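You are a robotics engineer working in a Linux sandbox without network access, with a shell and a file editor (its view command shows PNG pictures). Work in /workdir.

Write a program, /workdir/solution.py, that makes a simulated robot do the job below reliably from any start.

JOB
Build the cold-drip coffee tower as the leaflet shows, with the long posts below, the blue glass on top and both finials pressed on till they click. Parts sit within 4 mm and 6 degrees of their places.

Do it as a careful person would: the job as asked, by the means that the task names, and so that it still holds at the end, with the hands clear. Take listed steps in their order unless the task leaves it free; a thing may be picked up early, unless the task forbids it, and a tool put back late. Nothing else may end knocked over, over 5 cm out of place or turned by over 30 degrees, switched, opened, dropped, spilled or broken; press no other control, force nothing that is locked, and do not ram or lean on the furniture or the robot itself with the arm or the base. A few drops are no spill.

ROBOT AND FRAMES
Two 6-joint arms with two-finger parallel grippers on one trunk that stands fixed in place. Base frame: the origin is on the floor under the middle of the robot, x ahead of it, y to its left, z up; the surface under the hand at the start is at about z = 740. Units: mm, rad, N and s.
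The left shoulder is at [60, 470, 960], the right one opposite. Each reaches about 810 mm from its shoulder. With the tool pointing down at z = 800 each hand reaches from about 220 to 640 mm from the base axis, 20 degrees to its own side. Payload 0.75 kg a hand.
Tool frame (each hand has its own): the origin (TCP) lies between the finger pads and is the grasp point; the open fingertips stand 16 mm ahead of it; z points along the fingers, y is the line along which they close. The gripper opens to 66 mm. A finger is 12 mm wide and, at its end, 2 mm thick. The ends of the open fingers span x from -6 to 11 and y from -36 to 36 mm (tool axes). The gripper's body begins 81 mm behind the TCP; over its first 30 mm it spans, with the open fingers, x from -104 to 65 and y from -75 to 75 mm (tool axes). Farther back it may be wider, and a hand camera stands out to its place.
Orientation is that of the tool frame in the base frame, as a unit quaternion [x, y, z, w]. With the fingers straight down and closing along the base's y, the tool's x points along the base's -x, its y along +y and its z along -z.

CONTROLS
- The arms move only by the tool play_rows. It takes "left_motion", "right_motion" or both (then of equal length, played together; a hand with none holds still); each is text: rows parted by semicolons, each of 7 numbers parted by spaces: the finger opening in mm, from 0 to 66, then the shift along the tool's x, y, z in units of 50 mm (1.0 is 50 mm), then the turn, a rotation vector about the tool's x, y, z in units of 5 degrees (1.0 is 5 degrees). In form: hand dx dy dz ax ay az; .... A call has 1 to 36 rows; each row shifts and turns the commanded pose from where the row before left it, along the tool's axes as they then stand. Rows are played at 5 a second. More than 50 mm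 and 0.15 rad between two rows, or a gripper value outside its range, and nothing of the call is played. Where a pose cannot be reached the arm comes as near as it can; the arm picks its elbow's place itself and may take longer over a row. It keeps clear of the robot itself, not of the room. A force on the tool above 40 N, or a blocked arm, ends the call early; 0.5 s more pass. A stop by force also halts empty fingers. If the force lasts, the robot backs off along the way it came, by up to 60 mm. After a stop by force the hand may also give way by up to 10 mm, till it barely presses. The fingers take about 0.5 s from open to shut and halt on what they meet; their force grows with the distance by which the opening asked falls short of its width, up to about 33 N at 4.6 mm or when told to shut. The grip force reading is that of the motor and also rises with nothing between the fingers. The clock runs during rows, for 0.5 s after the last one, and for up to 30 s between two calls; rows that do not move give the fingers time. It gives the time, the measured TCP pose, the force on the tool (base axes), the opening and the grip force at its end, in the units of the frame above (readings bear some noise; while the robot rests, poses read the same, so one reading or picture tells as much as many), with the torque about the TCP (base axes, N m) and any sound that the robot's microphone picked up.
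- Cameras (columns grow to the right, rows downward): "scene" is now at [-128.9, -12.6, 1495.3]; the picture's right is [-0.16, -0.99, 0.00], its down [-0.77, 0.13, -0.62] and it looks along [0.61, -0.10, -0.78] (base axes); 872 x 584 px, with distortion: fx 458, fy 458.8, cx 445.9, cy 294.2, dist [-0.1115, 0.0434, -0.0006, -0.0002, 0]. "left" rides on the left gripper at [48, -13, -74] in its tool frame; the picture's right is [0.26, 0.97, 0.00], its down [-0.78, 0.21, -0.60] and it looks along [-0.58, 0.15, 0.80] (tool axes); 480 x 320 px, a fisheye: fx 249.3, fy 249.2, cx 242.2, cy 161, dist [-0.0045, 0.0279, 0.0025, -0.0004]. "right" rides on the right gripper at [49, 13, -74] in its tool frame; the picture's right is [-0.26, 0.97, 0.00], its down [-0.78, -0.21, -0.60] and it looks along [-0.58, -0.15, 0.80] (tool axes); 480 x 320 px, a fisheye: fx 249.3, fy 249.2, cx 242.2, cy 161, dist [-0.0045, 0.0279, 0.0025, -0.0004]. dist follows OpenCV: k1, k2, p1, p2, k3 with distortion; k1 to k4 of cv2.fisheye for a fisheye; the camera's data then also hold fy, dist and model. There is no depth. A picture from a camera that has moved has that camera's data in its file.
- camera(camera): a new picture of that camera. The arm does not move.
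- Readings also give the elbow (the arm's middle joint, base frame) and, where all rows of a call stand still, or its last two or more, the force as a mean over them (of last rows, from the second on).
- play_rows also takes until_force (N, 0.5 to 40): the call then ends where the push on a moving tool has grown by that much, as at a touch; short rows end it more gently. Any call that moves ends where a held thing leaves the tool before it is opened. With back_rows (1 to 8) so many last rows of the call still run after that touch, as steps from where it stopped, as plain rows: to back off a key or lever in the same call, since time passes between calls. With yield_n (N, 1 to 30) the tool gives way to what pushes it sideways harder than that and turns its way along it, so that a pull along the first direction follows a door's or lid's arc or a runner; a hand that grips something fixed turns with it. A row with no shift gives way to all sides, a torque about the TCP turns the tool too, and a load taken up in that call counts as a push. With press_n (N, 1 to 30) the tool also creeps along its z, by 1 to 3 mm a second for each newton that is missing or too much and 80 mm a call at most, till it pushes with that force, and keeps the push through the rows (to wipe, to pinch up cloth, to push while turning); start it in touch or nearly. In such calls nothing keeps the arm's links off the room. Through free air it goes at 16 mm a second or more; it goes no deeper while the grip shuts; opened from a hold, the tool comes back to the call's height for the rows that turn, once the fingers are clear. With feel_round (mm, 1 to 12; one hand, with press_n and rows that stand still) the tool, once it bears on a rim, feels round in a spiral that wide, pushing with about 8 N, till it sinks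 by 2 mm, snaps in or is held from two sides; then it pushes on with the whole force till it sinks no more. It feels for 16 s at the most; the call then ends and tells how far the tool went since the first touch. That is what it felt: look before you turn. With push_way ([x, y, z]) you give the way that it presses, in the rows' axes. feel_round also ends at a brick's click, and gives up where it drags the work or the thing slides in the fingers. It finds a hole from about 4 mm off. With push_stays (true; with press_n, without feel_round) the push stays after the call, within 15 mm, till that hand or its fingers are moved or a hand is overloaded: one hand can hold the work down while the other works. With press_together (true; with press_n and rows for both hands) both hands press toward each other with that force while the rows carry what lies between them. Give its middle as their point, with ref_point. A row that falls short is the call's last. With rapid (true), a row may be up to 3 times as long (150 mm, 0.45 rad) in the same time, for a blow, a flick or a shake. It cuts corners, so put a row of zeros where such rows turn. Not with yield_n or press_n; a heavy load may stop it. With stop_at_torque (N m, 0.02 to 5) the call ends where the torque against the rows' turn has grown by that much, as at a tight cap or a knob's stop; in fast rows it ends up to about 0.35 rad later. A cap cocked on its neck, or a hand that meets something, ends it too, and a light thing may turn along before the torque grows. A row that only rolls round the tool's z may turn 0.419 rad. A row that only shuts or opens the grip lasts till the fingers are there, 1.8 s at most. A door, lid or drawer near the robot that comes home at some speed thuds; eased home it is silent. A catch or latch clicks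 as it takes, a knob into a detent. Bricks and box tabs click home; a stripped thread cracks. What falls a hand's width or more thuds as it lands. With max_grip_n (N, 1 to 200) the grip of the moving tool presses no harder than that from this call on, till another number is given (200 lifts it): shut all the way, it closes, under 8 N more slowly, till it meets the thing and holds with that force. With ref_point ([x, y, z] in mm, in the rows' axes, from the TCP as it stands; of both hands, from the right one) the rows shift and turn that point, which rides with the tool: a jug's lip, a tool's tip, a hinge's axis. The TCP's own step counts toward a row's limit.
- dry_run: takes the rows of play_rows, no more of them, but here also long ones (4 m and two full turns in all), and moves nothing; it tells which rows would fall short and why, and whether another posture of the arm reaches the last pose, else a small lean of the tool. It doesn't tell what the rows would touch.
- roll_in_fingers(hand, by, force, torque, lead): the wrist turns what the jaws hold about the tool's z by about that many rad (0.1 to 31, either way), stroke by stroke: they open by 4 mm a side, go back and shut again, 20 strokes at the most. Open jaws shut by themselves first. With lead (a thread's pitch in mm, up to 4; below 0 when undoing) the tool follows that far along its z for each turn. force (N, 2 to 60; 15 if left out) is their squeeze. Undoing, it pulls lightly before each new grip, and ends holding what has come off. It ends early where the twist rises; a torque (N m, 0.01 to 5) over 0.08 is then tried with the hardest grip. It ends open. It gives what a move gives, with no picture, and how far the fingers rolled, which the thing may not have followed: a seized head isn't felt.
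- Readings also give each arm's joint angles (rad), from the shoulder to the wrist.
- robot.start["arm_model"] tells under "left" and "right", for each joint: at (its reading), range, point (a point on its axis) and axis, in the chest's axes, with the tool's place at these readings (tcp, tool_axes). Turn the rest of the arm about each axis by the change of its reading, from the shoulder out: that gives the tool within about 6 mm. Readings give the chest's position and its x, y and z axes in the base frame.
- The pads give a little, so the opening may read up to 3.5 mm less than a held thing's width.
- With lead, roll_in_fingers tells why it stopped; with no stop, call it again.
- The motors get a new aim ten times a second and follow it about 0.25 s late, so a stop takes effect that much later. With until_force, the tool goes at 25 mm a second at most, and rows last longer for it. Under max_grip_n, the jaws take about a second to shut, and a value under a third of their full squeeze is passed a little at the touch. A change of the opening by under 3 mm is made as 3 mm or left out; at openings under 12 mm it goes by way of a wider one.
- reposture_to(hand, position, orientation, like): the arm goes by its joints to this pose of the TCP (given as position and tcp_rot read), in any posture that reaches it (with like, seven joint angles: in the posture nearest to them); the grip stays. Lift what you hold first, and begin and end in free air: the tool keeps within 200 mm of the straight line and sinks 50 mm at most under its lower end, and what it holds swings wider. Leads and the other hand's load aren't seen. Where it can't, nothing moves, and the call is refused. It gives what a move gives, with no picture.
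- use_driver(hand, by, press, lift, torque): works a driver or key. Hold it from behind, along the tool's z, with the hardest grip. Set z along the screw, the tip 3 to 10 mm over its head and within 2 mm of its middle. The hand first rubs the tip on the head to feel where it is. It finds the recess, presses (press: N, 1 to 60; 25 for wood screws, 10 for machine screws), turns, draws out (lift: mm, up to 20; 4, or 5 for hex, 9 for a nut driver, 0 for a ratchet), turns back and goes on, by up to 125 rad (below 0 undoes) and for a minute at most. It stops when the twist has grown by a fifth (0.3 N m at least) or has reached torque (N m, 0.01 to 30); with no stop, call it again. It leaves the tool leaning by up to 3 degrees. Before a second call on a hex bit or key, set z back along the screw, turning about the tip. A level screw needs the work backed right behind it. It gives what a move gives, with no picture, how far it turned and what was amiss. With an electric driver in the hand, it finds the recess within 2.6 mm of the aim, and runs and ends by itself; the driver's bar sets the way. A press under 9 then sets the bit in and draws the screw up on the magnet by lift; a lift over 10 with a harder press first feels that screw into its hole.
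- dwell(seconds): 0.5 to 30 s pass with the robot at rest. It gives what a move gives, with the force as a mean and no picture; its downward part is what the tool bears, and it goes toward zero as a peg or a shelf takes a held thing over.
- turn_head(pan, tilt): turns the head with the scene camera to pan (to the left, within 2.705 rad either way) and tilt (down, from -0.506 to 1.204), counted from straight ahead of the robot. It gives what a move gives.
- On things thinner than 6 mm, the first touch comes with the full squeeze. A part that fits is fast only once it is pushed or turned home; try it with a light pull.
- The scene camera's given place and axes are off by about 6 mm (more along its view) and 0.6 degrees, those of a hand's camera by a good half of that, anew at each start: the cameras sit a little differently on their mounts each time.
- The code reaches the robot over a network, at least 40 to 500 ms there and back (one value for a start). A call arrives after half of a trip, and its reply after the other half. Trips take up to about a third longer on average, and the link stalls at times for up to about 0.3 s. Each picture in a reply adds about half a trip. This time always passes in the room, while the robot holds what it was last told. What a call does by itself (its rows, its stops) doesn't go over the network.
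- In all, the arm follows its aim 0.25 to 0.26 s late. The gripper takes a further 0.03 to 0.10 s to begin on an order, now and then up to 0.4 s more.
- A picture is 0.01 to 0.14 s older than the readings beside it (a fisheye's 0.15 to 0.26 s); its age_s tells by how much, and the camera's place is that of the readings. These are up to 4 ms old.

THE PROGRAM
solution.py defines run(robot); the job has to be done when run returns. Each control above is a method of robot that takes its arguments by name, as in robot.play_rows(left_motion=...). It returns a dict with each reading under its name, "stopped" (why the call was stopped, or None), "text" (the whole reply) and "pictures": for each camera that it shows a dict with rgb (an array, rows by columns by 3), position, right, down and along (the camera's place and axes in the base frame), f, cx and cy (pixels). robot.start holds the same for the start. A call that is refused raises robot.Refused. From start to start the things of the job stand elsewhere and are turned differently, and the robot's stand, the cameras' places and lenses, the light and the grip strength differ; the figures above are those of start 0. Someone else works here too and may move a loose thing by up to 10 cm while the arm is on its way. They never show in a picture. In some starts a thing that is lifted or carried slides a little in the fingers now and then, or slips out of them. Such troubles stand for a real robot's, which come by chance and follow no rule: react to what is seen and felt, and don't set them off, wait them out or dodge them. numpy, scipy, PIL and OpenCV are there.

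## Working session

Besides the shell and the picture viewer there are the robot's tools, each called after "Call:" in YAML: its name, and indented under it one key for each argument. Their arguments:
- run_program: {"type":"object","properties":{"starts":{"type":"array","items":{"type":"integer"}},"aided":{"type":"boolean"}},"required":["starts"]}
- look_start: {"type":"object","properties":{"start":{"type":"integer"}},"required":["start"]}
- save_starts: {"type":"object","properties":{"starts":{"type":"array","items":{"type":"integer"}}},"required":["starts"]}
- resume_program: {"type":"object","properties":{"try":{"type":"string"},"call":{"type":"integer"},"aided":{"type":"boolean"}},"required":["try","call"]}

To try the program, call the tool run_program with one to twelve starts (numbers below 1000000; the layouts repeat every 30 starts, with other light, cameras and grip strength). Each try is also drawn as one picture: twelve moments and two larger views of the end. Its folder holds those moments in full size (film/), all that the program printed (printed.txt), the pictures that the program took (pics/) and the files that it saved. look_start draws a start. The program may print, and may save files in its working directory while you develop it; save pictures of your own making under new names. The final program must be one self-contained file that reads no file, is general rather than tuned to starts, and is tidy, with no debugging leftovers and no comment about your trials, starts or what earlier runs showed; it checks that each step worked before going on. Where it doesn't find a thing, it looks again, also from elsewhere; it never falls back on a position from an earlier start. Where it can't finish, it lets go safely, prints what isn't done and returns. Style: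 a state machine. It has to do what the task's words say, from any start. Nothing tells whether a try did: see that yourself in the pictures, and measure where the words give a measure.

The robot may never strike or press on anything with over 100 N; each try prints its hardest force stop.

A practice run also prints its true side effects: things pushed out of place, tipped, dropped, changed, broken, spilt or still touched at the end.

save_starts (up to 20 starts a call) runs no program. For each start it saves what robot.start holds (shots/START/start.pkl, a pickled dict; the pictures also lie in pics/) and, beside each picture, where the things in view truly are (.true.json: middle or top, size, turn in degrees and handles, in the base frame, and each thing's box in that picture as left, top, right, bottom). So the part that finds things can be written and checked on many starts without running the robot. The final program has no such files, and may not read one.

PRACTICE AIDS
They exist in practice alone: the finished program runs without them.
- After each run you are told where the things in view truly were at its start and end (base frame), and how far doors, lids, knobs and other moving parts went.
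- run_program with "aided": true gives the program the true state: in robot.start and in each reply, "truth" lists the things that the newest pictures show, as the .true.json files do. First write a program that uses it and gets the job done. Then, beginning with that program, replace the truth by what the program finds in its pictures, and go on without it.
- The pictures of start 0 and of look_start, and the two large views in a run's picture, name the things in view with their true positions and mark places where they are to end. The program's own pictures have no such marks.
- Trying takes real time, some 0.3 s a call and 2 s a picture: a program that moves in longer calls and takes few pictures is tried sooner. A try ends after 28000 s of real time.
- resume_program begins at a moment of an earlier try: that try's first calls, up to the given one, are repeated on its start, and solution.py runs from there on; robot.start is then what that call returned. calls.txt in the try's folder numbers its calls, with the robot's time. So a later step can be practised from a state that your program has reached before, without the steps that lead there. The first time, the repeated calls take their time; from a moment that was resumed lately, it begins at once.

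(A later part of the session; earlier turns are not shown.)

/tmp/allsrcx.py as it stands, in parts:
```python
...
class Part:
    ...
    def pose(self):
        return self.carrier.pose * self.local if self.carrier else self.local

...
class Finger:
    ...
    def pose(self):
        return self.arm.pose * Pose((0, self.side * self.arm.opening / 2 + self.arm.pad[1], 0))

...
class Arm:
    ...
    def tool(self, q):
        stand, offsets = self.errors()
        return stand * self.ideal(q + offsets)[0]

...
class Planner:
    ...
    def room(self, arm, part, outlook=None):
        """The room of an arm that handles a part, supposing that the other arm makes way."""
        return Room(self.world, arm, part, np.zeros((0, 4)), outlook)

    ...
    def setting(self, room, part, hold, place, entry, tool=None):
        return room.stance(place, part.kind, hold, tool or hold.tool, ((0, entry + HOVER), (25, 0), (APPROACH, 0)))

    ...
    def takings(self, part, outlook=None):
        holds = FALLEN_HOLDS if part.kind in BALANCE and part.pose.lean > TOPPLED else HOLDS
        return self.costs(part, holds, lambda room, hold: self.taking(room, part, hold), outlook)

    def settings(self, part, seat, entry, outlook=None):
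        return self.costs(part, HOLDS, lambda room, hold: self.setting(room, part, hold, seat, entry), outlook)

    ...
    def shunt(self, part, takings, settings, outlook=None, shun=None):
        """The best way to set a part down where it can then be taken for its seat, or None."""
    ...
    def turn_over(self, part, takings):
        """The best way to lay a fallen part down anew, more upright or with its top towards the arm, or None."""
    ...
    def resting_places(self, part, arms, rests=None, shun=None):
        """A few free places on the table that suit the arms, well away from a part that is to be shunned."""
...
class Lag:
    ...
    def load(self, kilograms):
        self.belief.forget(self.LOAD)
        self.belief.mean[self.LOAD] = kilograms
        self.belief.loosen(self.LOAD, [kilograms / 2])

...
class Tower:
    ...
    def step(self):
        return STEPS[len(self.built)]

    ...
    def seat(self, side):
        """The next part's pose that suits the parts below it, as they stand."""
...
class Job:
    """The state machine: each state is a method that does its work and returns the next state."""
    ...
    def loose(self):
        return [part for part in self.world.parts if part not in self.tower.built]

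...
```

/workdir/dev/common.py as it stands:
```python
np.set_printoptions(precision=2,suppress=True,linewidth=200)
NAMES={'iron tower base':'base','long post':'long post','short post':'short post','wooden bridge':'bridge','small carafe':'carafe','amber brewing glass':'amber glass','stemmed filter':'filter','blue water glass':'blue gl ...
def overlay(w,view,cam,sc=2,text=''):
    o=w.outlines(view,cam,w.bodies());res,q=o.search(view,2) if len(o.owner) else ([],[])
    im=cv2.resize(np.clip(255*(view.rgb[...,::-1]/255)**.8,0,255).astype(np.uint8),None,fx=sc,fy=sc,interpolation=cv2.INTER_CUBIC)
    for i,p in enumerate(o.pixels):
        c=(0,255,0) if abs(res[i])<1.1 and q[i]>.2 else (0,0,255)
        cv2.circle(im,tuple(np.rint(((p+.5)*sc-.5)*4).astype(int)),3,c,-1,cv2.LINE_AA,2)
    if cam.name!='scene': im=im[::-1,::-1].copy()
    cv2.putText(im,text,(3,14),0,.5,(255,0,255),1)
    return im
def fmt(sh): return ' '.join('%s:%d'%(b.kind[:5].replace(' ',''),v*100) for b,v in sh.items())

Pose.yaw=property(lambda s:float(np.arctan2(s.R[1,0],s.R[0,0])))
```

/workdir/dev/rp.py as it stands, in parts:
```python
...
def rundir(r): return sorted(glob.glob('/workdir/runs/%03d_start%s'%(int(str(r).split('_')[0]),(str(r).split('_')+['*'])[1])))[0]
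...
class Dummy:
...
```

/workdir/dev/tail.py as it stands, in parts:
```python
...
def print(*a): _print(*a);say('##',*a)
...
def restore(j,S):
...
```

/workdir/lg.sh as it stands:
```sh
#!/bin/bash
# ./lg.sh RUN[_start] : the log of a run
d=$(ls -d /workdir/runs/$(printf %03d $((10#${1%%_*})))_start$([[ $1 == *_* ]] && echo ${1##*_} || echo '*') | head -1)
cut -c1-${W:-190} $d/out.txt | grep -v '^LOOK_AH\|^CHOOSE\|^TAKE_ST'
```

```bash
cd /workdir; W=170 ./lg.sh 61_106 | sed -n 345,425p | cut -c1-170; ls runs/061_start106/dump | sed -n '95,135p' | tr '\n' ' '; cat dev/rp.py
```

```text
   283 523s mv L to [ 526.   60. 1003.] err [ 0.6  0.6 -0.9] dq [-1  2  0  0  0 -3] F [ 3 -2  2] w 20.3 g 32
   284 look L finia 88 off [ 0.6  0.3 17.3] (0.6) sig [0.4 0.3 0.3] lean 0.2 inhand [-1.3  0.1 -0.1] | mean 96 of 6 
   285 look R finia 83 off [ 0.4  0.3 17.4] (0.5) sig [0.3 0.3 0.2] lean 0.2 inhand [-1.3  0.1 -0.2] | mean 88 of 8 finge:30
INSERT [9] call 285 t 523 real 1805 
   286 526s mv L to [526.  60. 988.] err [ 0.3  1.1 -1. ] dq [-3  0  3  5 -1 -3] F [0 0 2] w 20.3 g 32
   287 look L finia 86 off [0.4 0.5 2. ] (0.6) sig [0.9 0.6 0.4] lean 1.0 inhand [-1.4  0.   0. ] | mean 96 of 6 
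   288 look R finia 96 off [0.1 0.7 2.2] (0.7) sig [0.4 0.4 0.3] lean 0.6 inhand [-1.1  0.  -0.4] | mean 88 of 7 finge:33
   289 530s mv L to [526.  60. 983.] err [ 1.  -0.4  2.1] dq [-2 -1 -4  5 -2 -6] F [ 6 -5  4] w 20.3 g 32
   290 look L finia 84 off [ 1.1 -0.3  0.6] (1.1) sig [0.9 0.6 0.4] lean 0.5 inhand [-1.4  0.  -0.1] | mean 95 of 6 
   291 look R finia 79 off [ 0.7 -0.1  0.8] (0.7) sig [0.5 0.4 0.3] lean 0.2 inhand [-1.2  0.  -0.5] | mean 85 of 7 finge:27
PRESS [9] call 291 t 530 real 1860 
   292 push 12 aim [0. 0. 0.] at [-0.3 -0.3 -0.8] F [-0.3 -0.2 12.4] w 20.3 
   293 push 19 aim [0.2 0.2 0. ] at [-0.4 -0.  -1. ] F [-4.   0.1 15.9] w 20.3 
   extra 294 {'heard': 'snap'}
   294 push 25 aim [0.4 0.2 0. ] at [-0.6  0.1 -2. ] F [-4.5  0.7 19.2] w 20.3 
   295 push 0 aim [-0.6  0.1 -2. ] at [-0.4  0.2 -1.5] F [-3.  -0.2 -1.9] w 20.3 
RELEASE [9] call 295 t 538 real 1924 
   297 541s mv L to [ 497.   82. 1024.] err [ 0.8  0.4 -0.8] dq [-1  3 -3 -3  4  3] F [ 6 -6 -1] w 40.3 g 0
INSPECT [9] call 297 t 541 real 1933 
   298 look L finia 93 | mean 97 of 8 
   seated finial [ 0.   0.  -1.1] lean 0.2
   299 look S finia 94 | mean 92 of 16 
APPROACH [10] call 299 t 541 real 1944 finial right pitch 40 w 21 side -1 stop None at [ 337.8 -194.2  740. ]
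   300 549s mv R to [ 313. -222.  916.] err [ 1.1 -0.8  1.1] dq [ -3  -2  -5 -31   8  35] F [ 5  4 -2] w 39.8 g 0
   301 SWING R ok span 204 dt 1.3 dq [ 0 -2 -2 -7  6 13] err [0.1 0.2 0.5] held None
   302 552s mv R to [ 313. -222.  806.] err [0.5 1.1 0.4] dq [ 2  0 -4 -3  6 -1] F [0 2 4] w 39.8 g 0
   303 look R finia 100 | mean 92 of 12 
   304 554s mv R to [ 326. -208.  783.] err [-1.  -0.8 -0.2] dq [ -2  -2   3 -10   1   5] F [-1 -2  3] w 39.8 g 0
   305 look R finia 100 | mean 90 of 11 
   306 557s mv R to [ 336. -196.  764.] err [-0.9 -0.6 -0.7] dq [ 0  1  2 -2  0  0] F [-1 -2  4] w 39.8 g 0
GRASP [10] call 306 t 557 real 1976 
   extra 308 {'stopped': 'stopped in row 5 (right hand): the held thing left the tool; the commanded pose is now the measured one', 'stopped in row 5 (right hand)': 'the 
   308 560s mv R to [ 335. -196.  789.] err [-0.3 -0.3 -0.7] dq [ 1  0 -3  2 11 -4] F [-2 -1 -1] w 0.0 g 25
## trouble: the right arm stopped: stopped in row 5 (right hand): the held thing left the tool; the commanded pose is now the measured one
RECOVER [10] call 308 t 560 real 1984 
   310 563s mv R to [ 318. -214.  819.] err [3.  2.5 4.8] dq [ 0 -8 -4  8 -8 -8] F [ 3  3 -6] w 40.0 g 0
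   311 look R  | mean 90 of 12 
      find finial right fallen True was False 0 -> 96 (array([ 326.3, -201.2,  748.8]), 87) cpu 1.5
   312 look S finia 100 | mean 92 of 14 
   313 look S finia 100 | mean 94 of 14 
      find finial scene fallen True was [ 325.1 -202.5  750.4] 100 -> 100 False cpu 0.0
COMB [10] call 313 t 563 real 2006 
   314 570s mv R to [ 321. -212.  874.] err [1.4 0.1 1.1] dq [-1 -1 -3  3  4 -2] F [ 4  1 -1] w 66.0 g 0
   315 SWING R ok span 122 dt 1.2 dq [-3 -1  4  9 -8 -9] err [-0.6 -0.4 -0.7] held None
   316 575s mv R to [ 304. -201.  863.] err [ 0.1 -0.7  0.5] dq [-2 -1 -1  1  4 -3] F [0 1 4] w 66.0 g 0
   317 look R finia 82 | mean 92 of 7 
      seek finial 55 -> 79 moved [ 1.2 -0.4 -1.6] turned 18.3
      seek finial 55 -> 79 moved [ 1.  -0.3 -1.5] turned 17.6
      find finial right fallen True was [ 325.1 -202.6  750.5] 82 -> 82 False cpu 1.7
   318 look S finia 100 | mean 93 of 14 
APPROACH [10] call 318 t 575 real 2046 finial right pitch 75 w 21 side -1 stop [ 550.4 -324.   749.7] at [ 325.1 -202.7  750.5]
   319 594s mv R to [ 297. -183.  812.] err [ 0.4  0.8 -0.5] dq [ 1  4 -3 -1  0  0] F [1 1 3] w 40.0 g 0
   320 look R finia 92 | mean 95 of 5 
      find finial right fallen True was [ 325.1 -202.6  750.4] 92 -> 92 False cpu 0.0
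   321 596s mv R to [ 302. -187.  783.] err [-0.5  1.2 -0. ] dq [ 4  2 -4  0  4  0] F [1 0 3] w 40.0 g 0
   322 look R finia 84 | mean 92 of 5 
      seek finial 60 -> 72 moved [-0.3  0.5 -1.8] turned 2.9
      find finial right fallen True was [ 325.1 -202.7  750.5] 84 -> 96 (array([ 324.9, -202.4,  748.1]), 88) cpu 0.4
   323 598s mv R to [ 306. -190.  756.] err [-0.2  0.3  0.8] dq [ 0 -2 -1  5  2 -6] F [0 0 4] w 40.0 g 0
GRASP [10] call 323 t 598 real 2084 
   325 601s mv R to [ 307. -190.  781.] err [ 0.4 -0.5 -0.4] dq [ 0  1  1 -6 -2  9] F [ 1  1 -4] w 20.2 g 32
   326 look R finia 92 | mean 95 of 5 
CARRY [10] call 326 t 601 real 2092 
   328 612s mv R to [ 531. -336.  779.] err [0.3 0.  0.2] dq [ 0  1 -2  0  3 -1] F [1 0 2] w 20.2 g 32
SET_DOWN [10] call 328 t 612 real 2117 
   329 look R finia 93 off [-0.6 -1.1 21. ] (1.3) sig [0.8 0.5 1.1] lean 85.5 inhand [ 0.3 -0.3  1.9] | mean 97 of 5 
   330 615s mv R to [ 531. -336.  763.] err [-0.   0.5  0.6] dq [ 1 -1  0  1  1 -1] F [0 0 2] w 20.2 g 32
   331 look R finia 85 off [-0.6 -1.3  5.5] (1.5) sig [0.8 0.5 1. ] lean 87.5 inhand [ 0.1 -0.4  2.4] | mean 93 of 5 
   332 616s mv R to [ 531. -336.  757.] err [-1.4 -0.4  0.2] dq [ 0 -3  6  1 -1 -3] F [-5 -1  3] w 20.2 g 31
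   334 620s mv R to [ 521. -342.  811.] err [-1.4  0.4 -0.1] dq [ 1 -5 10  5 -8 -2] F [ 7  1 -4] w 40.2 g 0
   335 look S finia 100 | mean 93 of 15 
      find finial scene fallen True was [ 549.7 -324.8  749.7] 100 -> 100 False cpu 0.0
COMB [10] call 335 t 620 real 2137 
   337 631s mv R to [ 526. -330.  862.] err [-0.5 -0.1  0.7] dq [-2 -2  2  4  1  2] F [1 0 3] w 66.0 g 0
   338 look R finia 89 | mean 88 of 4 
      find finial right fallen True was [ 550.6 -325.1  749.7] 89 -> 89 False cpu 0.0
   339 look S finia 100 | mean 94 of 16 
APPROACH [10] call 339 t 631 real 2171 finial right pitch 75 w 21 side -1 stop [ 550.4 -324.   749.7] at [ 550.6 -325.2  749.7]
   340 648s mv R to [ 525. -348.  811.] err [0.6 0.4 0.2] dq [ 0  1 -2  2  0 -3] F [ 8  1 -3] w 40.0 g 0
   341 look R finia 94 | mean 97 of 5 
      find finial right fallen True was [ 550.4 -325.2  749.7] 94 -> 94 False cpu 0.0
s250_carry.pkl s252_align.pkl s260_insert.pkl s266_release.pkl s268_inspect.pkl s269_take_stock.pkl s270_approach.pkl s270_choose.pkl s270_look_ahead.pkl s275_grasp.pkl s278_carry.pkl s280_align.pkl s285_insert.pkl s291_press.pkl s295_release.pkl s297_inspect.pkl s298_take_stock.pkl s299_approach.pkl s299_choose.pkl s299_look_ahead.pkl s306_grasp.pkl s308_recover.pkl s312_take_stock.pkl s313_comb.pkl s317_take_stock.pkl s318_approach.pkl s318_choose.pkl s318_look_ahead.pkl s323_grasp.pkl s326_carry.pkl s328_set_down.pkl s334_take_stock.pkl s335_comb.pkl s338_take_stock.pkl s339_approach.pkl s339_choose.pkl s339_look_ahead.pkl s344_grasp.pkl s347_carry.pkl s348_set_down.pkl s354_take_stock.pkl from lib import *
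_t=open('/workdir/dev/tail.py').read();exec(_t[_t.index('def state_of'):_t.index('def keep')])
def rundir(r): return sorted(glob.glob('/workdir/runs/%03d_start%s'%(int(str(r).split('_')[0]),(str(r).split('_')+['*'])[1])))[0]
def picture(d,n):
    f=[f for f in sorted(glob.glob(d+'/pics/*.png')) if '/000_' not in f][::-1][[int(f[-7:-4]) for f in sorted(glob.glob(d+'/dump/v*.pkl'))][::-1].index(n)];p=json.load(open(f[:-3]+'json'));p['rgb']=cv2.imread(f)[...,::-1].copy();return p
class Dummy:
    def __init__(s,st): s.start=st
def at(r,n):
    """job, camera, view as they were just before picture n was fitted"""
    d=rundir(r);j=Job(Dummy(pickle.load(open(d+'/dump/start.pkl','rb'))));S=pickle.load(open(d+'/dump/v%03d.pkl'%n,'rb'));restore(j,S);w=j.world
    L=sorted(glob.glob(d+'/dump/s*_*.pkl'));L=[f for f in L if 'start.pkl' not in f[-10:]];Z=pickle.load(open(L[-1],'rb'));w.backdrop,w.bare_table=Z['backdrop'],Z['bare'];w.beyond=cKDTree(Z.get('beyond',Z['backdrop']))
    c={c.name:c for c in [w.head]+[a.camera for a in w.arms]}[S['cam']];j.truth=S['truth']
    return j,c,w.open_view(c,picture(d,n))
def views(r): return [int(f[-7:-4]) for f in sorted(glob.glob(rundir(r)+'/dump/v*.pkl'))]
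```

View /workdir/runs/061_start106/film.png

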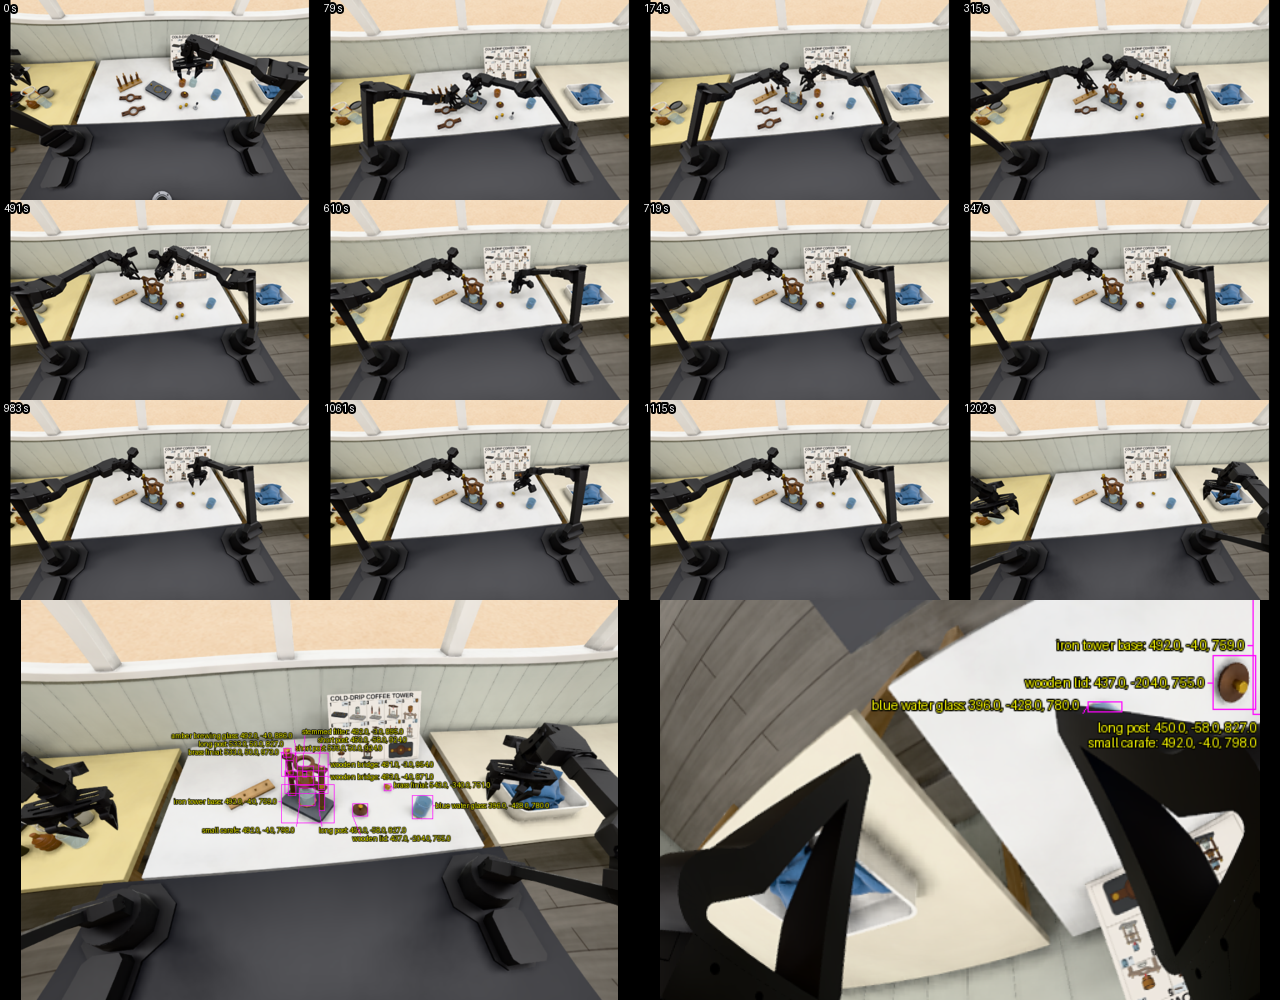

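```bash
cd /workdir/dev; cat lib.py; cat tail.py | head -120; ls | tr '\n' ' '
```

```text
import glob,pickle,json,os,sys,time
_src=''.join(open(f).read() for f in sorted(glob.glob(os.environ.get('SRC','/workdir/src')+'/*.py')))
open('/tmp/allsrc%s.py'%os.environ.get('TAG',''),'w').write(_src)
exec(compile(_src,'/tmp/allsrc%s.py'%os.environ.get('TAG',''),'exec'))
exec(open('/workdir/dev/common.py').read())
cv2.setNumThreads(1)
def start_truth(s):
    s%=30;T=[]
    for c in('scene','left','right'):
        for t in json.load(open(f'/workdir/shots/{s}/pics/000_{c}.true.json'))['things']:
            if not any(u['name']==t['name'] and u['centre']==t['centre'] for u in T): T.append(t)
    return T
def start_of(s): return pickle.load(open(f'/workdir/shots/{s}/start.pkl','rb'))
def truth_bodies(T):
    return [(NAMES[t['name']],Pose([*t['centre'][:2],740+RACK*(t['foot_top_z'][0]>745)],about_z(np.radians(t['yaw'])))) for t in T if t['name'] in NAMES]
def truth_world(s,start=None):
    w=World(start or start_of(s))
    B=truth_bodies(start_truth(s));ps=[p for k,p in B if k=='long post'];qs=[p for k,p in B if k=='short post']
    B=[(k,p) for k,p in B if k!='board']+[('board',Pose(np.mean([p.p for p in ps+qs],0)*(1,1,0)+(0,0,740),ps[0].R))]
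    for k,p in B:
        P=[x for x in w.parts if x.kind==k and x.anchor is None]
        if P: P[0].put(p,on_table(.4,.006))
    return w
def grid(ims,cols,path='/workdir/pics/a.png'):
    ims=list(ims)
    h=max(i.shape[0] for i in ims);w=max(i.shape[1] for i in ims)
    ims=[cv2.copyMakeBorder(i,0,h-i.shape[0],0,w-i.shape[1],0) for i in ims]
    while len(ims)%cols: ims.append(ims[0]*0)
    cv2.imwrite(path,np.vstack([np.hstack(ims[i:i+cols]) for i in range(0,len(ims),cols)]))

# ======== development only
import pickle,time,os,traceback
np.set_printoptions(precision=1,suppress=True,linewidth=200)
OUT=open('out.txt','w')
def say(*a): _print(*a,file=OUT,flush=True)
_print=print
def print(*a): _print(*a);say('##',*a)
class Proxy:
    def __init__(s,robot):
        s.robot=robot;s.start=robot.start;s.Refused=robot.Refused;s.n=0;s.truth=None;s.clock=0;s.last=None
    def __getattr__(s,name):
        def call(**k):
            try: r=getattr(s.robot,name)(**k)
            except s.Refused as e: say('   REFUSED',name,str(e)[:300]);raise
            s.n+=1
            if r.get('truth') is not None: s.truth=r['truth']
            s.clock=r.get('clock',s.clock)
            if name!='camera': s.last=r
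            ex={a:v for a,v in r.items() if not a.startswith(('left_','right_','chest','head','text','truth','pictures','clock','stops so','taken')) and 'allow' not in a and v is not None}
            if ex: say('   extra',s.n,ex)
            return r
        return call
def state_of(j):
    w=j.world;B=w.parts+w.arms;ix=lambda b:None if b is None else B.index(b);pr=lambda p:None if p is None else (p.p,p.R)
    return dict(mean=w.belief.mean.copy(),cov=w.belief.cov.copy(),parts=[(pr(p.anchor),ix(p.carrier)) for p in w.parts],
        arms=[(a.q,a.opening,ix(a.held),a.calibrated,pr(a.camera.mount),a.camera.white) for a in w.arms],told=[(pr(a.camera.told),a.camera.count) for a in w.arms],head=(pr(w.head.given),w.head.white),doubted=[p.doubted for p in w.parts],clicked=[ix(p) for p in j.tower.clicked],more=(j.setbacks,j.tries,None,[v.heard for v in j.servos.values()]),trace=[p.trace for p in w.parts],searched=[(ix(v.part),v.spot,v.sight) for v in j.searched],
        built=[ix(p) for p in j.tower.built],servos=[(pr(v.aim),v.grip,v.way,(v.lag.belief.mean.copy(),v.lag.belief.cov.copy())) for v in j.servos.values()],
        job=(ix(j.part),ix(j.arm),j.hold and (HOLDS[j.part.kind]+FALLEN_HOLDS.get(j.part.kind,[])).index(j.hold),pr(j.stop),pr(j.spin),j.side))
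def restore(j,S):
    w=j.world;B=w.parts+w.arms;ob=lambda i:None if i is None else B[i];po=lambda p:None if p is None else Pose(*p)
    w.belief.mean,w.belief.cov=S['mean'].copy(),S['cov'].copy()
    for p,(a,c) in zip(w.parts,S['parts']): p.anchor,p.carrier=po(a),ob(c)
    for a,(q,o,h,c,m,wh) in zip(w.arms,S['arms']): a.q,a.opening,a.held,a.calibrated,a.camera.mount,a.camera.white=q,o,ob(h),c,po(m),wh
    w.head.given,w.head.white=po(S['head'][0]),S['head'][1];j.tower.built=[ob(i) for i in S['built']]
    for v,(a,g,way,lead) in zip(j.servos.values(),S['servos']): v.aim,v.grip,v.way,(v.lag.belief.mean,v.lag.belief.cov)=po(a),g,way,lead
    p,a,h,st,sp,j.side=S['job'];j.part,j.arm,j.stop,j.spin=ob(p),ob(a),po(st),po(sp);j.hold=None if h is None else (HOLDS[j.part.kind]+FALLEN_HOLDS.get(j.part.kind,[]))[h]
    for v in j.servos.values(): b=v.lag.belief;b.mean,b.cov=b.mean[:20].copy(),b.cov[:20,:20].copy()
    for a,(t,c) in zip(w.arms,S.get('told',[])): a.camera.told,a.camera.count=po(t),c
    for p,d in zip(w.parts,S.get('doubted',[])): p.doubted=d
    j.tower.clicked={ob(i) for i in S.get('clicked',[])}
    if 'more' in S:
        j.setbacks,j.tries,_,H=S['more']
        for v,h in zip(j.servos.values(),H): v.heard=h
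    for p,t in zip(w.parts,S.get('trace',[])): p.trace=t
    j.searched=[Visit(ob(v[0]),v[1],v[-1]) for v in S.get('searched',[])]
    if 'backdrop' in S: w.backdrop,w.bare_table=S['backdrop'],S['bare'];w.beyond=cKDTree(S.get('beyond',S['backdrop']))
def keep(name,obj):
    os.makedirs('dump',exist_ok=True);pickle.dump(obj,open('dump/'+name+'.pkl','wb'))
STATES='survey take_stock comb look_ahead choose approach grasp carry set_down align insert withdraw press tamp release inspect recover regain finish give_up'.split()
_follow=Servo.follow
MOVES=[];DROP={};STATE=[''];DROPS={}
_send=Servo.send
def send(s,poses,**k):
    q0=s.arm.q.copy();a0=s.aim
    try:
        d=DROP.get('armed')
        if d and s.arm.held and len(poses)>3 and (d[0]=='carry')==(STATE[0]=='carry') and STATE[0] in('grasp','carry'):
            DROP['armed']=None;i=1+int(d[1]*(min(len(poses),12)-3));p=s.arm.held;w=s.arm.opening
            rows=[];aim=s.aim
            for n,pose in enumerate(poses[:i+2]+poses[i+1:i+2]*2):
                st=aim.inverse()*pose;aim=pose;rows.append(' '.join('%.4f'%v for v in (0 if n<i else min(66,w+12),*st.p/50,*turn_vector(st.R)/(5*DEGREE))))
            r=s.robot.play_rows(**{s.arm.name+'_motion':';'.join(rows)});s.aim=aim;s.world.read(r,s.arm);s.grip=0;_send(s,[aim]*2);s.way*=0
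            say('## INJECTED DROP of',p.kind,'from',p.pose.p);DROP['show']=p.kind
            raise Trouble('injected drop')
        _send(s,poses,**k)
    finally: MOVES.append(dict(n=s.robot.n,arm=s.arm.name,q0=q0,q=s.arm.q.copy(),aim0=(a0.p,a0.R),poses=[(p.p,p.R) for p in poses],way=s.way.copy(),held=s.arm.held and s.arm.held.kind,opt=k,F=s.robot.last.get(s.arm.name+'_wrist_force'),T=s.robot.last.get(s.arm.name+'_wrist_torque')))
Servo.send=send
def follow(s,postures,*a,**k):
    try: _follow(s,postures,*a,**k)
    finally:
        MOVES[-1]['goal']=postures[-1];want=s.arm.tool(postures[-1]);r=s.robot.last;h=s.arm.name
        say('   %d %.0fs mv %s to %s err %s dq %s F %s w %.1f g %.0f'%(s.robot.n,s.robot.clock,h[0].upper(),want.p.round(),s.arm.pose.p-want.p,((s.arm.q-postures[-1])*1e3).round().astype(int),np.round(r.get(h+'_wrist_force',0)).astype(int),s.arm.opening,r.get(h+'_grip_force',0)))
Servo.follow=follow
_swing=Servo.swing
def swing(s,q):
    n,t,q0=s.robot.n,s.robot.clock,s.arm.q.copy()
    try: _swing(s,q)
    finally: say('   %d SWING %s %s span %.0f dt %.1f dq %s err %s held %s'%(s.robot.n,s.arm.name[0].upper(),'ok' if s.robot.n>n else 'REFUSED',span(q0,q),s.robot.clock-t,((s.arm.q-q)*1e3).round().astype(int),(s.arm.pose.p-s.arm.tool(q).p).round(1),s.arm.held and s.arm.held.kind))
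Servo.swing=swing
_seek=World.seek
def seek(w,part,view,cam,share,sig):
    p0=part.pose;r=_seek(w,part,view,cam,share,sig);t=p0.twist_to(part.pose)
    if r>share: say('      seek %s %d -> %d moved %s turned %.1f'%(part.kind,100*share,100*r,t[:3],np.degrees(length(t[3:]))))
    return r
World.seek=seek
_find=World.find
def find(w,part,view,cam,share,fallen):
    if cam.name=='scene' and part.kind in BLIND and not part.known and (part.kind not in('bridge','finial') or sum(p.known for p in w.parts if p.kind==part.kind)): return share
    was=part.known and part.pose.p;t0=time.process_time();r=_find(w,part,view,cam,share,fallen)
    if w.bare_table is not None: say('      find',part.kind,cam.name,'fallen',fallen,'was',was,'%d -> %d'%(100*share,100*r),r>share and (part.pose.p,round(np.degrees(part.pose.lean))),'cpu %.1f'%(time.process_time()-t0))
    return r
World.find=find
_push=Servo.push;PUSH=[]
def push(s,t,n):
    try: _push(s,t,n)
    finally:
        f=unit(t.R[:,2]*(1,1,0));A=np.array([f,np.cross(UP,f),UP])
        if n and not PUSH: PUSH.append(t.p)
        T=[u for u in s.robot.truth or [] if u['centre'][2]>820 and length(np.array(u['centre'][:2])-t.p[:2])<45]
        if len(PUSH)<2: PUSH.append({u['name']:np.array(u['centre']) for u in T})
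        o=PUSH[0] if len(PUSH)==2 else t.p
        say('   %d push %d'%(s.robot.n,n),'aim',A@(t.p-o),'at',A@(s.arm.pose.p-o),'F',A@s.robot.last[s.arm.name+'_wrist_force'],'w',s.arm.opening,' '.join('%s%s/%d'%(u['name'][0],(A@(u['centre']-PUSH[-1].get(u['name'],0))).round().astype(int),u['tilt']) for u in T))
        if not n: PUSH.clear()
Servo.push=push
class Dev(Job):
    def __init__(s,robot):
        super().__init__(robot)
        for n in STATES+[n for n in MORE if hasattr(s,n)]:
            if hasattr(s,n): setattr(s,n,s.wrap(n,getattr(s,n)))
    def wrap(s,n,f):
        def g():
            if len(s.tower.built)>=STOP_AT and n=='take_stock': return None
            if STOP_AT==0.5 and n=='look_ahead':
                T=s.robot.truth;print('found',[(p.kind[:5],p.middle.round().astype(int).tolist()) for p in s.world.parts[6:]]);return None
            info='';STATE[0]=n
            if n=='grasp' and len(s.tower.built) in DROPS and s.part.kind==s.tower.kind: DROP['armed']=DROPS.pop(len(s.tower.built))
            if n=='approach': info='%s %s pitch %.0f w %.0f side %s stop %s at %s'%(s.part.kind,s.arm.name,np.degrees(np.arccos(-s.hold.tool.R[2,2])),s.hold.width,s.side,s.stop and s.stop.p,s.part.pose.p)
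            say('%s [%d] call %d t %.0f real %.0f %s'%(n.upper(),len(s.tower.built),s.robot.n,s.robot.clock,time.time()-T0,info))
            keep('s%03d_%s'%(s.robot.n,n),dict(state_of(s),backdrop=s.world.backdrop,bare=s.world.bare_table,beyond=s.world.beyond.data))
ba.pkl ba.py cal.pkl cal.py cal2.py common.py diag.py e1.py e2.py e3.py e4.py e5.py e58.py e59.py e6.py e60.py ed.py fake.py fing.pkl fing.py fing2.py head0.py head1.py kin.py lib.py mv.py pal.py pal0.npy pal1.npy probe.py queue.json rect.py rep.py resid.pkl resid.py resid_old.pkl resplot.py rp.py sv.py t1.py t10.py t11.py t12.py t13.py t2.py t20.py t21.py t22.py t23.py t24.py t25.py t3.py t30.py t31.py t32.py t33.py t34.py t35.py t36.py t37.py t38.py t39.py t4.py t40.py t41.py t42.py t43.py t44.py t45.py t46.py t47.py t48.py t5.py t6.py t7.py t8.py t9.py tail.py x_press.py 
```

```bash
cd /workdir; cat src/25_parts* | sed -n 1,200p; grep -n "def tilted" -A14 src/*; grep -n "def leans_of" -A14 src/*; grep -n "def standing" -A8 src/*; grep -n "def heading" -A10 src/*
```

```text
SPAN = 68.0          # from the tower's axis to a post's
PLATE = 20.5         # top of the base plate
PIN = 17.2           # length of a pin of the base
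BRIDGE = 12.0        # thickness of a bridge
LONG, LONG_TENON = 105.5, 29.5       # a long post up to its shoulder, and its tenon
SHORT, SHORT_TENON = 71.8, 23.2
FOOT = 20.6          # length of a glass's foot, which hangs through the bridge
RACK = 9.7           # top of the peg board
PEGS = (-75.0, -25.0, 25.0, 75.0)


def post(shoulder, tenon):
    height = shoulder + tenon
    return 0, 0, [(0, 0, BRASS), (9.6, 0, BRASS), (9.6, 21.8, BRASS), (9.55, 21.8, WALNUT), (9.55, shoulder, WALNUT),
                  (4.9, shoulder, BEECH), (4.9, height - 1.4, BEECH), (3.5, height, BEECH), (0, height, BEECH)]


def glass(radius, height, stuff):
    return 0, 0, [(0, 0, BRASS), (19.3, 0, BRASS), (20.8, 1.5, BRASS), (20.8, 3, stuff), (20.8, FOOT, stuff),
                  (radius, FOOT, stuff), (radius, height, stuff), (radius - 3, height, stuff),
                  (radius - 3, FOOT + 3, stuff), (0, FOOT + 3, stuff)]


def pin(x, z, height, stuff):
    return x, 0, [(4.75, z, stuff), (4.75, z + height - 1, stuff), (3.75, z + height, stuff), (0, z + height, stuff)]


def finger(side):
    tip = [(x, y, 15.2) for x in (-1.45, 8.3) for y in (0.1, 1.8)]
    waist = [(-16.2, 4.25, -25), (16.4, 3.8, -25), (-16.2, 10.95, -25), (16.4, 19.5, -25)]
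    root = [(-26, y, -39) for y in (7, 18)] + [(x, y, -80) for x in (-30, 22) for y in (8.5, 29)]
    knuckle = [(17.6 + 10.8 * np.cos(a), y, -50.3 + 10.8 * np.sin(a)) for a in np.arange(8) * np.pi / 4
               for y in (6.5, 27)]
    blocks = [(tip + waist, BLACK), (waist + root, UNSEEN), (knuckle, UNSEEN)]
    return Shape(blocks=[(np.array(corners) * (1, side, 1), stuff) for corners, stuff in blocks], spacing=1.5)


SHAPES = {
    "base": Shape([pin(-SPAN, PLATE, PIN, BRASS), pin(SPAN, PLATE, PIN, BRASS),
                   (0, 0, [(r, PLATE + z, BRASS) for r, z in (
                       (34.55, 0), (34.55, 5.7), (33.55, 6.7), (32.85, 6.7), (31.85, 5.7), (31.85, 0))])],
                  [(slab(94.9, 54.95, 3.2, PLATE - 1.6, 15.3) + slab(93.3, 53.35, 3.2, PLATE, 13.7)[1::2], IRON)],
                  spacing=2.5),
    "board": Shape([pin(x, RACK, 14, BEECH) for x in PEGS], [(slab(99.8, 29.7, 0, RACK), BEECH)], spacing=4),
    "long post": Shape([post(LONG, LONG_TENON)]),
    "short post": Shape([post(SHORT, SHORT_TENON)]),
    "bridge": Shape([(0, 0, [(r, z, WALNUT) for r, z in (
                        (24, 0.4), (35.3, 0.4), (35.3, BRIDGE - 0.4), (24, BRIDGE - 0.4), (24, 0.4))])],
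                    [(slab(25.8, 13.7, 0.2, BRIDGE - 0.2, x=x), WALNUT) for x in (-56.8, 56.8)], spacing=2.5),
    "carafe": Shape([(0, 0, [(r, z, CLEAR) for r, z in (
                        (0, 0), (27.5, 0), (29.2, 1.7), (29.2, 46), (29.8, 48.3), (21.9, 65.1), (22.85, 76), (0, 76))])],
                    spacing=2.5, vague=1.0),
    "amber glass": Shape([glass(27.5, 58, AMBER)], vague=0.5),
    "blue glass": Shape([glass(28.95, 80, BLUE)], vague=0.5),
    "filter": Shape([(0, 0, [(0, 0, STEEL), (17.3, 0, STEEL), (17.3, 3.2, STEEL), (2.9, 3.2, STEEL), (2.9, 53.9, BLACK),
                             (6.7, 53.9, BLACK), (6.7, 67, BLACK), (5.7, 68, BLACK), (0, 68, BLACK)])], spacing=1.5),
    "finial": Shape([(0, 0, [(r, z, BRASS) for r, z in (
                        (0, 0), (9.1, 0), (9.7, 0.7), (9.7, 12), (10.55, 17.9), (10.55, 21.7), (8.65, 24), (0, 24))])],
                    spacing=1.5),
    "lid": Shape([(0, 0, [(0, 0, WALNUT), (25, 0, WALNUT), (26, 7.9, WALNUT), (29.7, 7.9, WALNUT), (29.7, 11.5, WALNUT),
                          (6.5, 11.5, WALNUT), (6.5, 22.9, BRASS), (8.6, 22.9, BRASS), (8.6, 29.3, BRASS),
                          (7.1, 30, BRASS), (0, 30, BRASS)])]),
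}
# Height of the centre of gravity of the parts that can topple.
BALANCE = {"long post": 55, "short post": 40, "carafe": 32, "amber glass": 30, "blue glass": 40, "filter": 20,
           "finial": 14, "lid": 10}
FINGERS = {side: finger(side) for side in (-1, 1)}
src/45_world.py:25:def tilted(kind, lean, count, sweep=2 * np.pi):
src/45_world.py-26-    """Poses in which a part with this lean rests on the table's origin, at so many bearings."""
src/45_world.py-27-    shape, axes = SHAPES[kind], about_y(lean)
src/45_world.py-28-    height = TABLE - (shape.points @ axes[2]).min() * (lean > 0)
src/45_world.py-29-    rest = Pose(height * UP - (axes @ shape.middle) * (1, 1, 0), axes)
src/45_world.py-30-    return [Pose(R=about_z(sweep * k / count)) * rest for k in range(count)]
src/45_world.py-31-
src/45_world.py-32-
src/45_world.py-33-def standing(kind):
src/45_world.py-34-    """The poses in which a part may stand."""
src/45_world.py-35-    return tilted(kind, 0, *{"base": (18, np.pi), "bridge": (24, np.pi), "board": (48, 2 * np.pi)}.get(kind, (1,)))
src/45_world.py-36-
src/45_world.py-37-
src/45_world.py-38-def leans_of(kind):
src/45_world.py-39-    """The leans at which a round part may lie, or stand on its head."""
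src/45_world.py:38:def leans_of(kind):
src/45_world.py-39-    """The leans at which a round part may lie, or stand on its head."""
src/45_world.py-40-    if kind not in BALANCE:
src/45_world.py-41-        return []
src/45_world.py-42-    _, _, radii, heights = SHAPES[kind].bands.T[:4]
src/45_world.py-43-    hull = ConvexHull(np.c_[np.r_[radii, -radii, 0], np.r_[heights, heights, SHAPES[kind].high[2]]])
src/45_world.py-44-    leans = []
src/45_world.py-45-    for (x, z, _), ends in zip(hull.equations, hull.points[hull.simplices]):
src/45_world.py-46-        along = (ends - (0, BALANCE[kind])) @ (z, -x)
src/45_world.py-47-        if x > -0.01 and z > -0.9 and along.min() < 0 < along.max() and np.ptp(along) > 12:
src/45_world.py-48-            leans.append(np.arctan2(abs(x), -z))
src/45_world.py-49-    return leans
src/45_world.py-50-
src/45_world.py-51-
src/45_world.py-52-def rarity(lean):
src/45_world.py:33:def standing(kind):
src/45_world.py-34-    """The poses in which a part may stand."""
src/45_world.py-35-    return tilted(kind, 0, *{"base": (18, np.pi), "bridge": (24, np.pi), "board": (48, 2 * np.pi)}.get(kind, (1,)))
src/45_world.py-36-
src/45_world.py-37-
src/45_world.py-38-def leans_of(kind):
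src/45_world.py-39-    """The leans at which a round part may lie, or stand on its head."""
src/45_world.py-40-    if kind not in BALANCE:
src/45_world.py-41-        return []
src/10_math.py:67:def heading(yaw, pitch):
src/10_math.py-68-    """Tool axes with the fingers raised by pitch from straight down, towards the bearing yaw."""
src/10_math.py-69-    return about_z(yaw) @ about_y(np.pi - pitch)
src/10_math.py-70-
src/10_math.py-71-
src/10_math.py-72-class Pose:
src/10_math.py-73-    """A rigid placement: position p and rotation matrix R."""
src/10_math.py-74-
src/10_math.py-75-    def __init__(self, p=(0, 0, 0), R=None):
src/10_math.py-76-        self.p = np.array(p, float)
src/10_math.py-77-        self.R = np.eye(3) if R is None else np.array(R, float)
```

```bash
cd /workdir/dev; export OMP_NUM_THREADS=1; cat > t50.py <<'E'
from rp import *
np.set_printoptions(precision=1,suppress=True,linewidth=200)
def state(r,name):
    d=rundir(r);j=Job(Dummy(pickle.load(open(d+'/dump/start.pkl','rb'))));restore(j,pickle.load(open(d+'/dump/%s.pkl'%name,'rb')));return j
pit=lambda h:round(np.degrees(np.arccos(-h.tool.R[2,2])))
if __name__=='__main__':
  for nm in('s318_choose','s339_choose'):
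    j=state('61_106',nm);P=j.planner;T=j.tower
    part=[p for p in j.loose() if p.kind=='finial'][0]
    print(nm,part.pose.p,np.degrees(part.pose.lean),part.pose.R[:,2])
    tk=P.takings(part);print('takings',[(a.name,pit(h),round(c,1)) for (a,h),c in tk.items()])
    st=P.settings(part,T.seat(-1),T.step.entry);print('settings',[(a.name,pit(h),round(c,1)) for (a,h),c in st.items()])
    arms=[next(iter(t))[0] for t in (tk,st)]
    for spot in P.resting_places(part,arms):
        print(' spot',spot.p)
        for table in (tk,st):
            print('    ',[(a.name,pit(h),round(f.cost,1),round(table[a,h]+h.cost/2+f.cost,1)) for a,h in table if (f:=P.setting(P.room(a,part),part,h,spot,0))])
    for f in (P.shunt(part,tk,st),P.turn_over(part,tk)):
        print(f and (round(f.cost,1),f.arm.name,pit(f.hold),f.stop.p,f.stop.R[:,2]))
E
python3 t50.py
```

```text
s318_choose [ 325.1 -202.7  750.5] 87.86754402715704 [-0.8  0.6  0. ]
takings [('right', 75, np.float64(2.2)), ('right', 70, np.float64(2.4)), ('right', 80, np.float64(2.6)), ('right', 85, np.float64(3.0)), ('right', 90, np.float64(3.6)), ('right', 95, np.float64(4.2)), ('right', 100, np.float64(4.9)), ('right', 110, np.float64(6.1)), ('right', 120, np.float64(7.4)), ('right', 130, np.float64(8.8)), ('right', 140, np.float64(10.4)), ('right', 65, np.float64(10.4))]
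settings [('right', 20, np.float64(0.0)), ('right', 30, np.float64(0.1)), ('right', 40, np.float64(0.2)), ('left', 40, np.float64(0.3)), ('left', 45, np.float64(0.3)), ('right', 45, np.float64(0.4)), ('left', 50, np.float64(0.5)), ('right', 10, np.float64(1.0)), ('left', 55, np.float64(1.2)), ('right', 50, np.float64(1.2)), ('right', 55, np.float64(2.1)), ('right', 75, np.float64(2.1)), ('left', 60, np.float64(2.3)), ('right', 80, np.float64(2.4)), ('right', 60, np.float64(2.6)), ('right', 70, np.float64(2.7)), ('right', 85, np.float64(2.8)), ('left', 80, np.float64(2.8)), ('left', 85, np.float64(2.9)), ('right', 65, np.float64(3.0)), ('left', 30, np.float64(3.0)), ('left', 65, np.float64(3.1)), ('left', 70, np.float64(3.5)), ('left', 75, np.float64(3.6))]
 spot [ 560. -470.  740.]
     []
     [('right', 20, np.float64(0.2), np.float64(0.2)), ('right', 30, np.float64(1.3), np.float64(1.4)), ('right', 40, np.float64(1.9), np.float64(2.3)), ('right', 45, np.float64(2.0), np.float64(2.8)), ('right', 10, np.float64(0.0), np.float64(1.0)), ('right', 50, np.float64(2.1), np.float64(3.7)), ('right', 55, np.float64(2.2), np.float64(5.0)), ('right', 60, np.float64(12.0), np.float64(15.3))]
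 spot [ 540. -330.  740.]
     []
     [('right', 20, np.float64(0.2), np.float64(0.2)), ('right', 30, np.float64(1.3), np.float64(1.4)), ('right', 40, np.float64(1.9), np.float64(2.3)), ('right', 45, np.float64(1.4), np.float64(2.2)), ('right', 10, np.float64(0.0), np.float64(1.0)), ('right', 50, np.float64(2.1), np.float64(3.8)), ('right', 55, np.float64(2.2), np.float64(4.9)), ('right', 60, np.float64(12.4), np.float64(15.7))]
 spot [280. -20. 740.]
     []
     [('right', 20, np.float64(0.3), np.float64(0.3)), ('right', 30, np.float64(1.8), np.float64(1.9)), ('right', 40, np.float64(2.7), np.float64(3.1)), ('left', 40, np.float64(1.9), np.float64(2.4)), ('left', 45, np.float64(2.2), np.float64(2.8)), ('right', 45, np.float64(1.9), np.float64(2.6)), ('left', 50, np.float64(1.9), np.float64(2.8)), ('right', 10, np.float64(0.0), np.float64(1.0)), ('left', 55, np.float64(1.5), np.float64(3.2)), ('right', 50, np.float64(1.4), np.float64(3.1)), ('right', 55, np.float64(1.2), np.float64(3.9)), ('left', 60, np.float64(11.6), np.float64(14.7)), ('right', 60, np.float64(11.5), np.float64(14.8)), ('left', 30, np.float64(0.9), np.float64(4.0))]
 spot [ 550. -390.  740.]
     []
     [('right', 20, np.float64(0.2), np.float64(0.2)), ('right', 30, np.float64(1.3), np.float64(1.4)), ('right', 40, np.float64(1.9), np.float64(2.4)), ('right', 45, np.float64(2.0), np.float64(2.8)), ('right', 10, np.float64(0.0), np.float64(1.0)), ('right', 50, np.float64(2.1), np.float64(3.8)), ('right', 55, np.float64(2.2), np.float64(5.0)), ('right', 60, np.float64(12.8), np.float64(16.1))]
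 spot [ 530. -270.  740.]
     []
     [('right', 20, np.float64(0.1), np.float64(0.1)), ('right', 30, np.float64(1.2), np.float64(1.3)), ('right', 40, np.float64(2.0), np.float64(2.4)), ('right', 45, np.float64(1.1), np.float64(1.8)), ('right', 10, np.float64(0.0), np.float64(1.0)), ('right', 50, np.float64(0.7), np.float64(2.4)), ('right', 55, np.float64(1.0), np.float64(3.7)), ('right', 60, np.float64(11.3), np.float64(14.7))]
None
(np.float64(39.4), 'right', 75, array([ 550.4, -324. ,  749.7]), array([-0.9, -0.5,  0. ]))
s339_choose [ 550.6 -325.2  749.7] 87.17082416236971 [-0.9 -0.5  0. ]
takings [('right', 75, np.float64(4.1)), ('right', 80, np.float64(4.5)), ('right', 85, np.float64(4.9)), ('right', 90, np.float64(5.3)), ('right', 95, np.float64(5.7)), ('right', 100, np.float64(6.1)), ('right', 110, np.float64(8.2))]
settings [('right', 20, np.float64(0.0)), ('right', 30, np.float64(0.1)), ('right', 40, np.float64(0.2)), ('left', 40, np.float64(0.3)), ('left', 45, np.float64(0.3)), ('right', 45, np.float64(0.4)), ('left', 50, np.float64(0.5)), ('right', 10, np.float64(1.0)), ('left', 55, np.float64(1.2)), ('right', 50, np.float64(1.2)), ('right', 55, np.float64(2.1)), ('right', 75, np.float64(2.1)), ('left', 60, np.float64(2.3)), ('right', 80, np.float64(2.4)), ('right', 60, np.float64(2.6)), ('right', 70, np.float64(2.7)), ('right', 85, np.float64(2.8)), ('left', 80, np.float64(2.8)), ('left', 85, np.float64(2.9)), ('right', 65, np.float64(3.0)), ('left', 30, np.float64(3.0)), ('left', 65, np.float64(3.1)), ('left', 70, np.float64(3.5)), ('left', 75, np.float64(3.6))]
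 spot [ 560. -470.  740.]
     []
     [('right', 20, np.float64(0.2), np.float64(0.2)), ('right', 30, np.float64(1.3), np.float64(1.4)), ('right', 40, np.float64(1.9), np.float64(2.3)), ('right', 45, np.float64(2.0), np.float64(2.7)), ('right', 10, np.float64(0.0), np.float64(1.0)), ('right', 50, np.float64(2.1), np.float64(3.7)), ('right', 55, np.float64(2.2), np.float64(4.9)), ('right', 60, np.float64(11.9), np.float64(15.3))]
 spot [ 540. -330.  740.]
     []
     [('right', 20, np.float64(0.2), np.float64(0.2)), ('right', 30, np.float64(1.3), np.float64(1.4)), ('right', 40, np.float64(1.9), np.float64(2.3)), ('right', 45, np.float64(1.5), np.float64(2.2)), ('right', 10, np.float64(0.0), np.float64(1.0)), ('right', 50, np.float64(2.1), np.float64(3.8)), ('right', 55, np.float64(2.2), np.float64(4.9)), ('right', 60, np.float64(12.4), np.float64(15.7))]
 spot [280. -20. 740.]
     []
     [('right', 20, np.float64(0.3), np.float64(0.3)), ('right', 30, np.float64(1.8), np.float64(1.9)), ('right', 40, np.float64(2.7), np.float64(3.1)), ('left', 40, np.float64(1.9), np.float64(2.4)), ('left', 45, np.float64(2.2), np.float64(2.8)), ('right', 45, np.float64(1.9), np.float64(2.6)), ('left', 50, np.float64(1.9), np.float64(2.8)), ('right', 10, np.float64(0.0), np.float64(1.0)), ('left', 55, np.float64(1.5), np.float64(3.2)), ('right', 50, np.float64(1.5), np.float64(3.1)), ('right', 55, np.float64(1.2), np.float64(3.9)), ('left', 60, np.float64(11.6), np.float64(14.7)), ('right', 60, np.float64(11.5), np.float64(14.8)), ('left', 30, np.float64(0.9), np.float64(4.0))]
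 spot [ 550. -390.  740.]
     []
     [('right', 20, np.float64(0.2), np.float64(0.2)), ('right', 30, np.float64(1.3), np.float64(1.4)), ('right', 40, np.float64(1.9), np.float64(2.4)), ('right', 45, np.float64(2.0), np.float64(2.8)), ('right', 10, np.float64(0.0), np.float64(1.0)), ('right', 50, np.float64(2.1), np.float64(3.8)), ('right', 55, np.float64(2.2), np.float64(4.9)), ('right', 60, np.float64(12.8), np.float64(16.1))]
 spot [ 530. -270.  740.]
     []
     [('right', 20, np.float64(0.1), np.float64(0.1)), ('right', 30, np.float64(1.2), np.float64(1.3)), ('right', 40, np.float64(1.9), np.float64(2.4)), ('right', 45, np.float64(1.1), np.float64(1.8)), ('right', 10, np.float64(0.0), np.float64(1.0)), ('right', 50, np.float64(0.7), np.float64(2.3)), ('right', 55, np.float64(1.0), np.float64(3.7)), ('right', 60, np.float64(11.3), np.float64(14.7))]
None
(np.float64(41.4), 'right', 75, array([ 550.4, -324. ,  749.7]), array([-0.9, -0.5,  0. ]))
```

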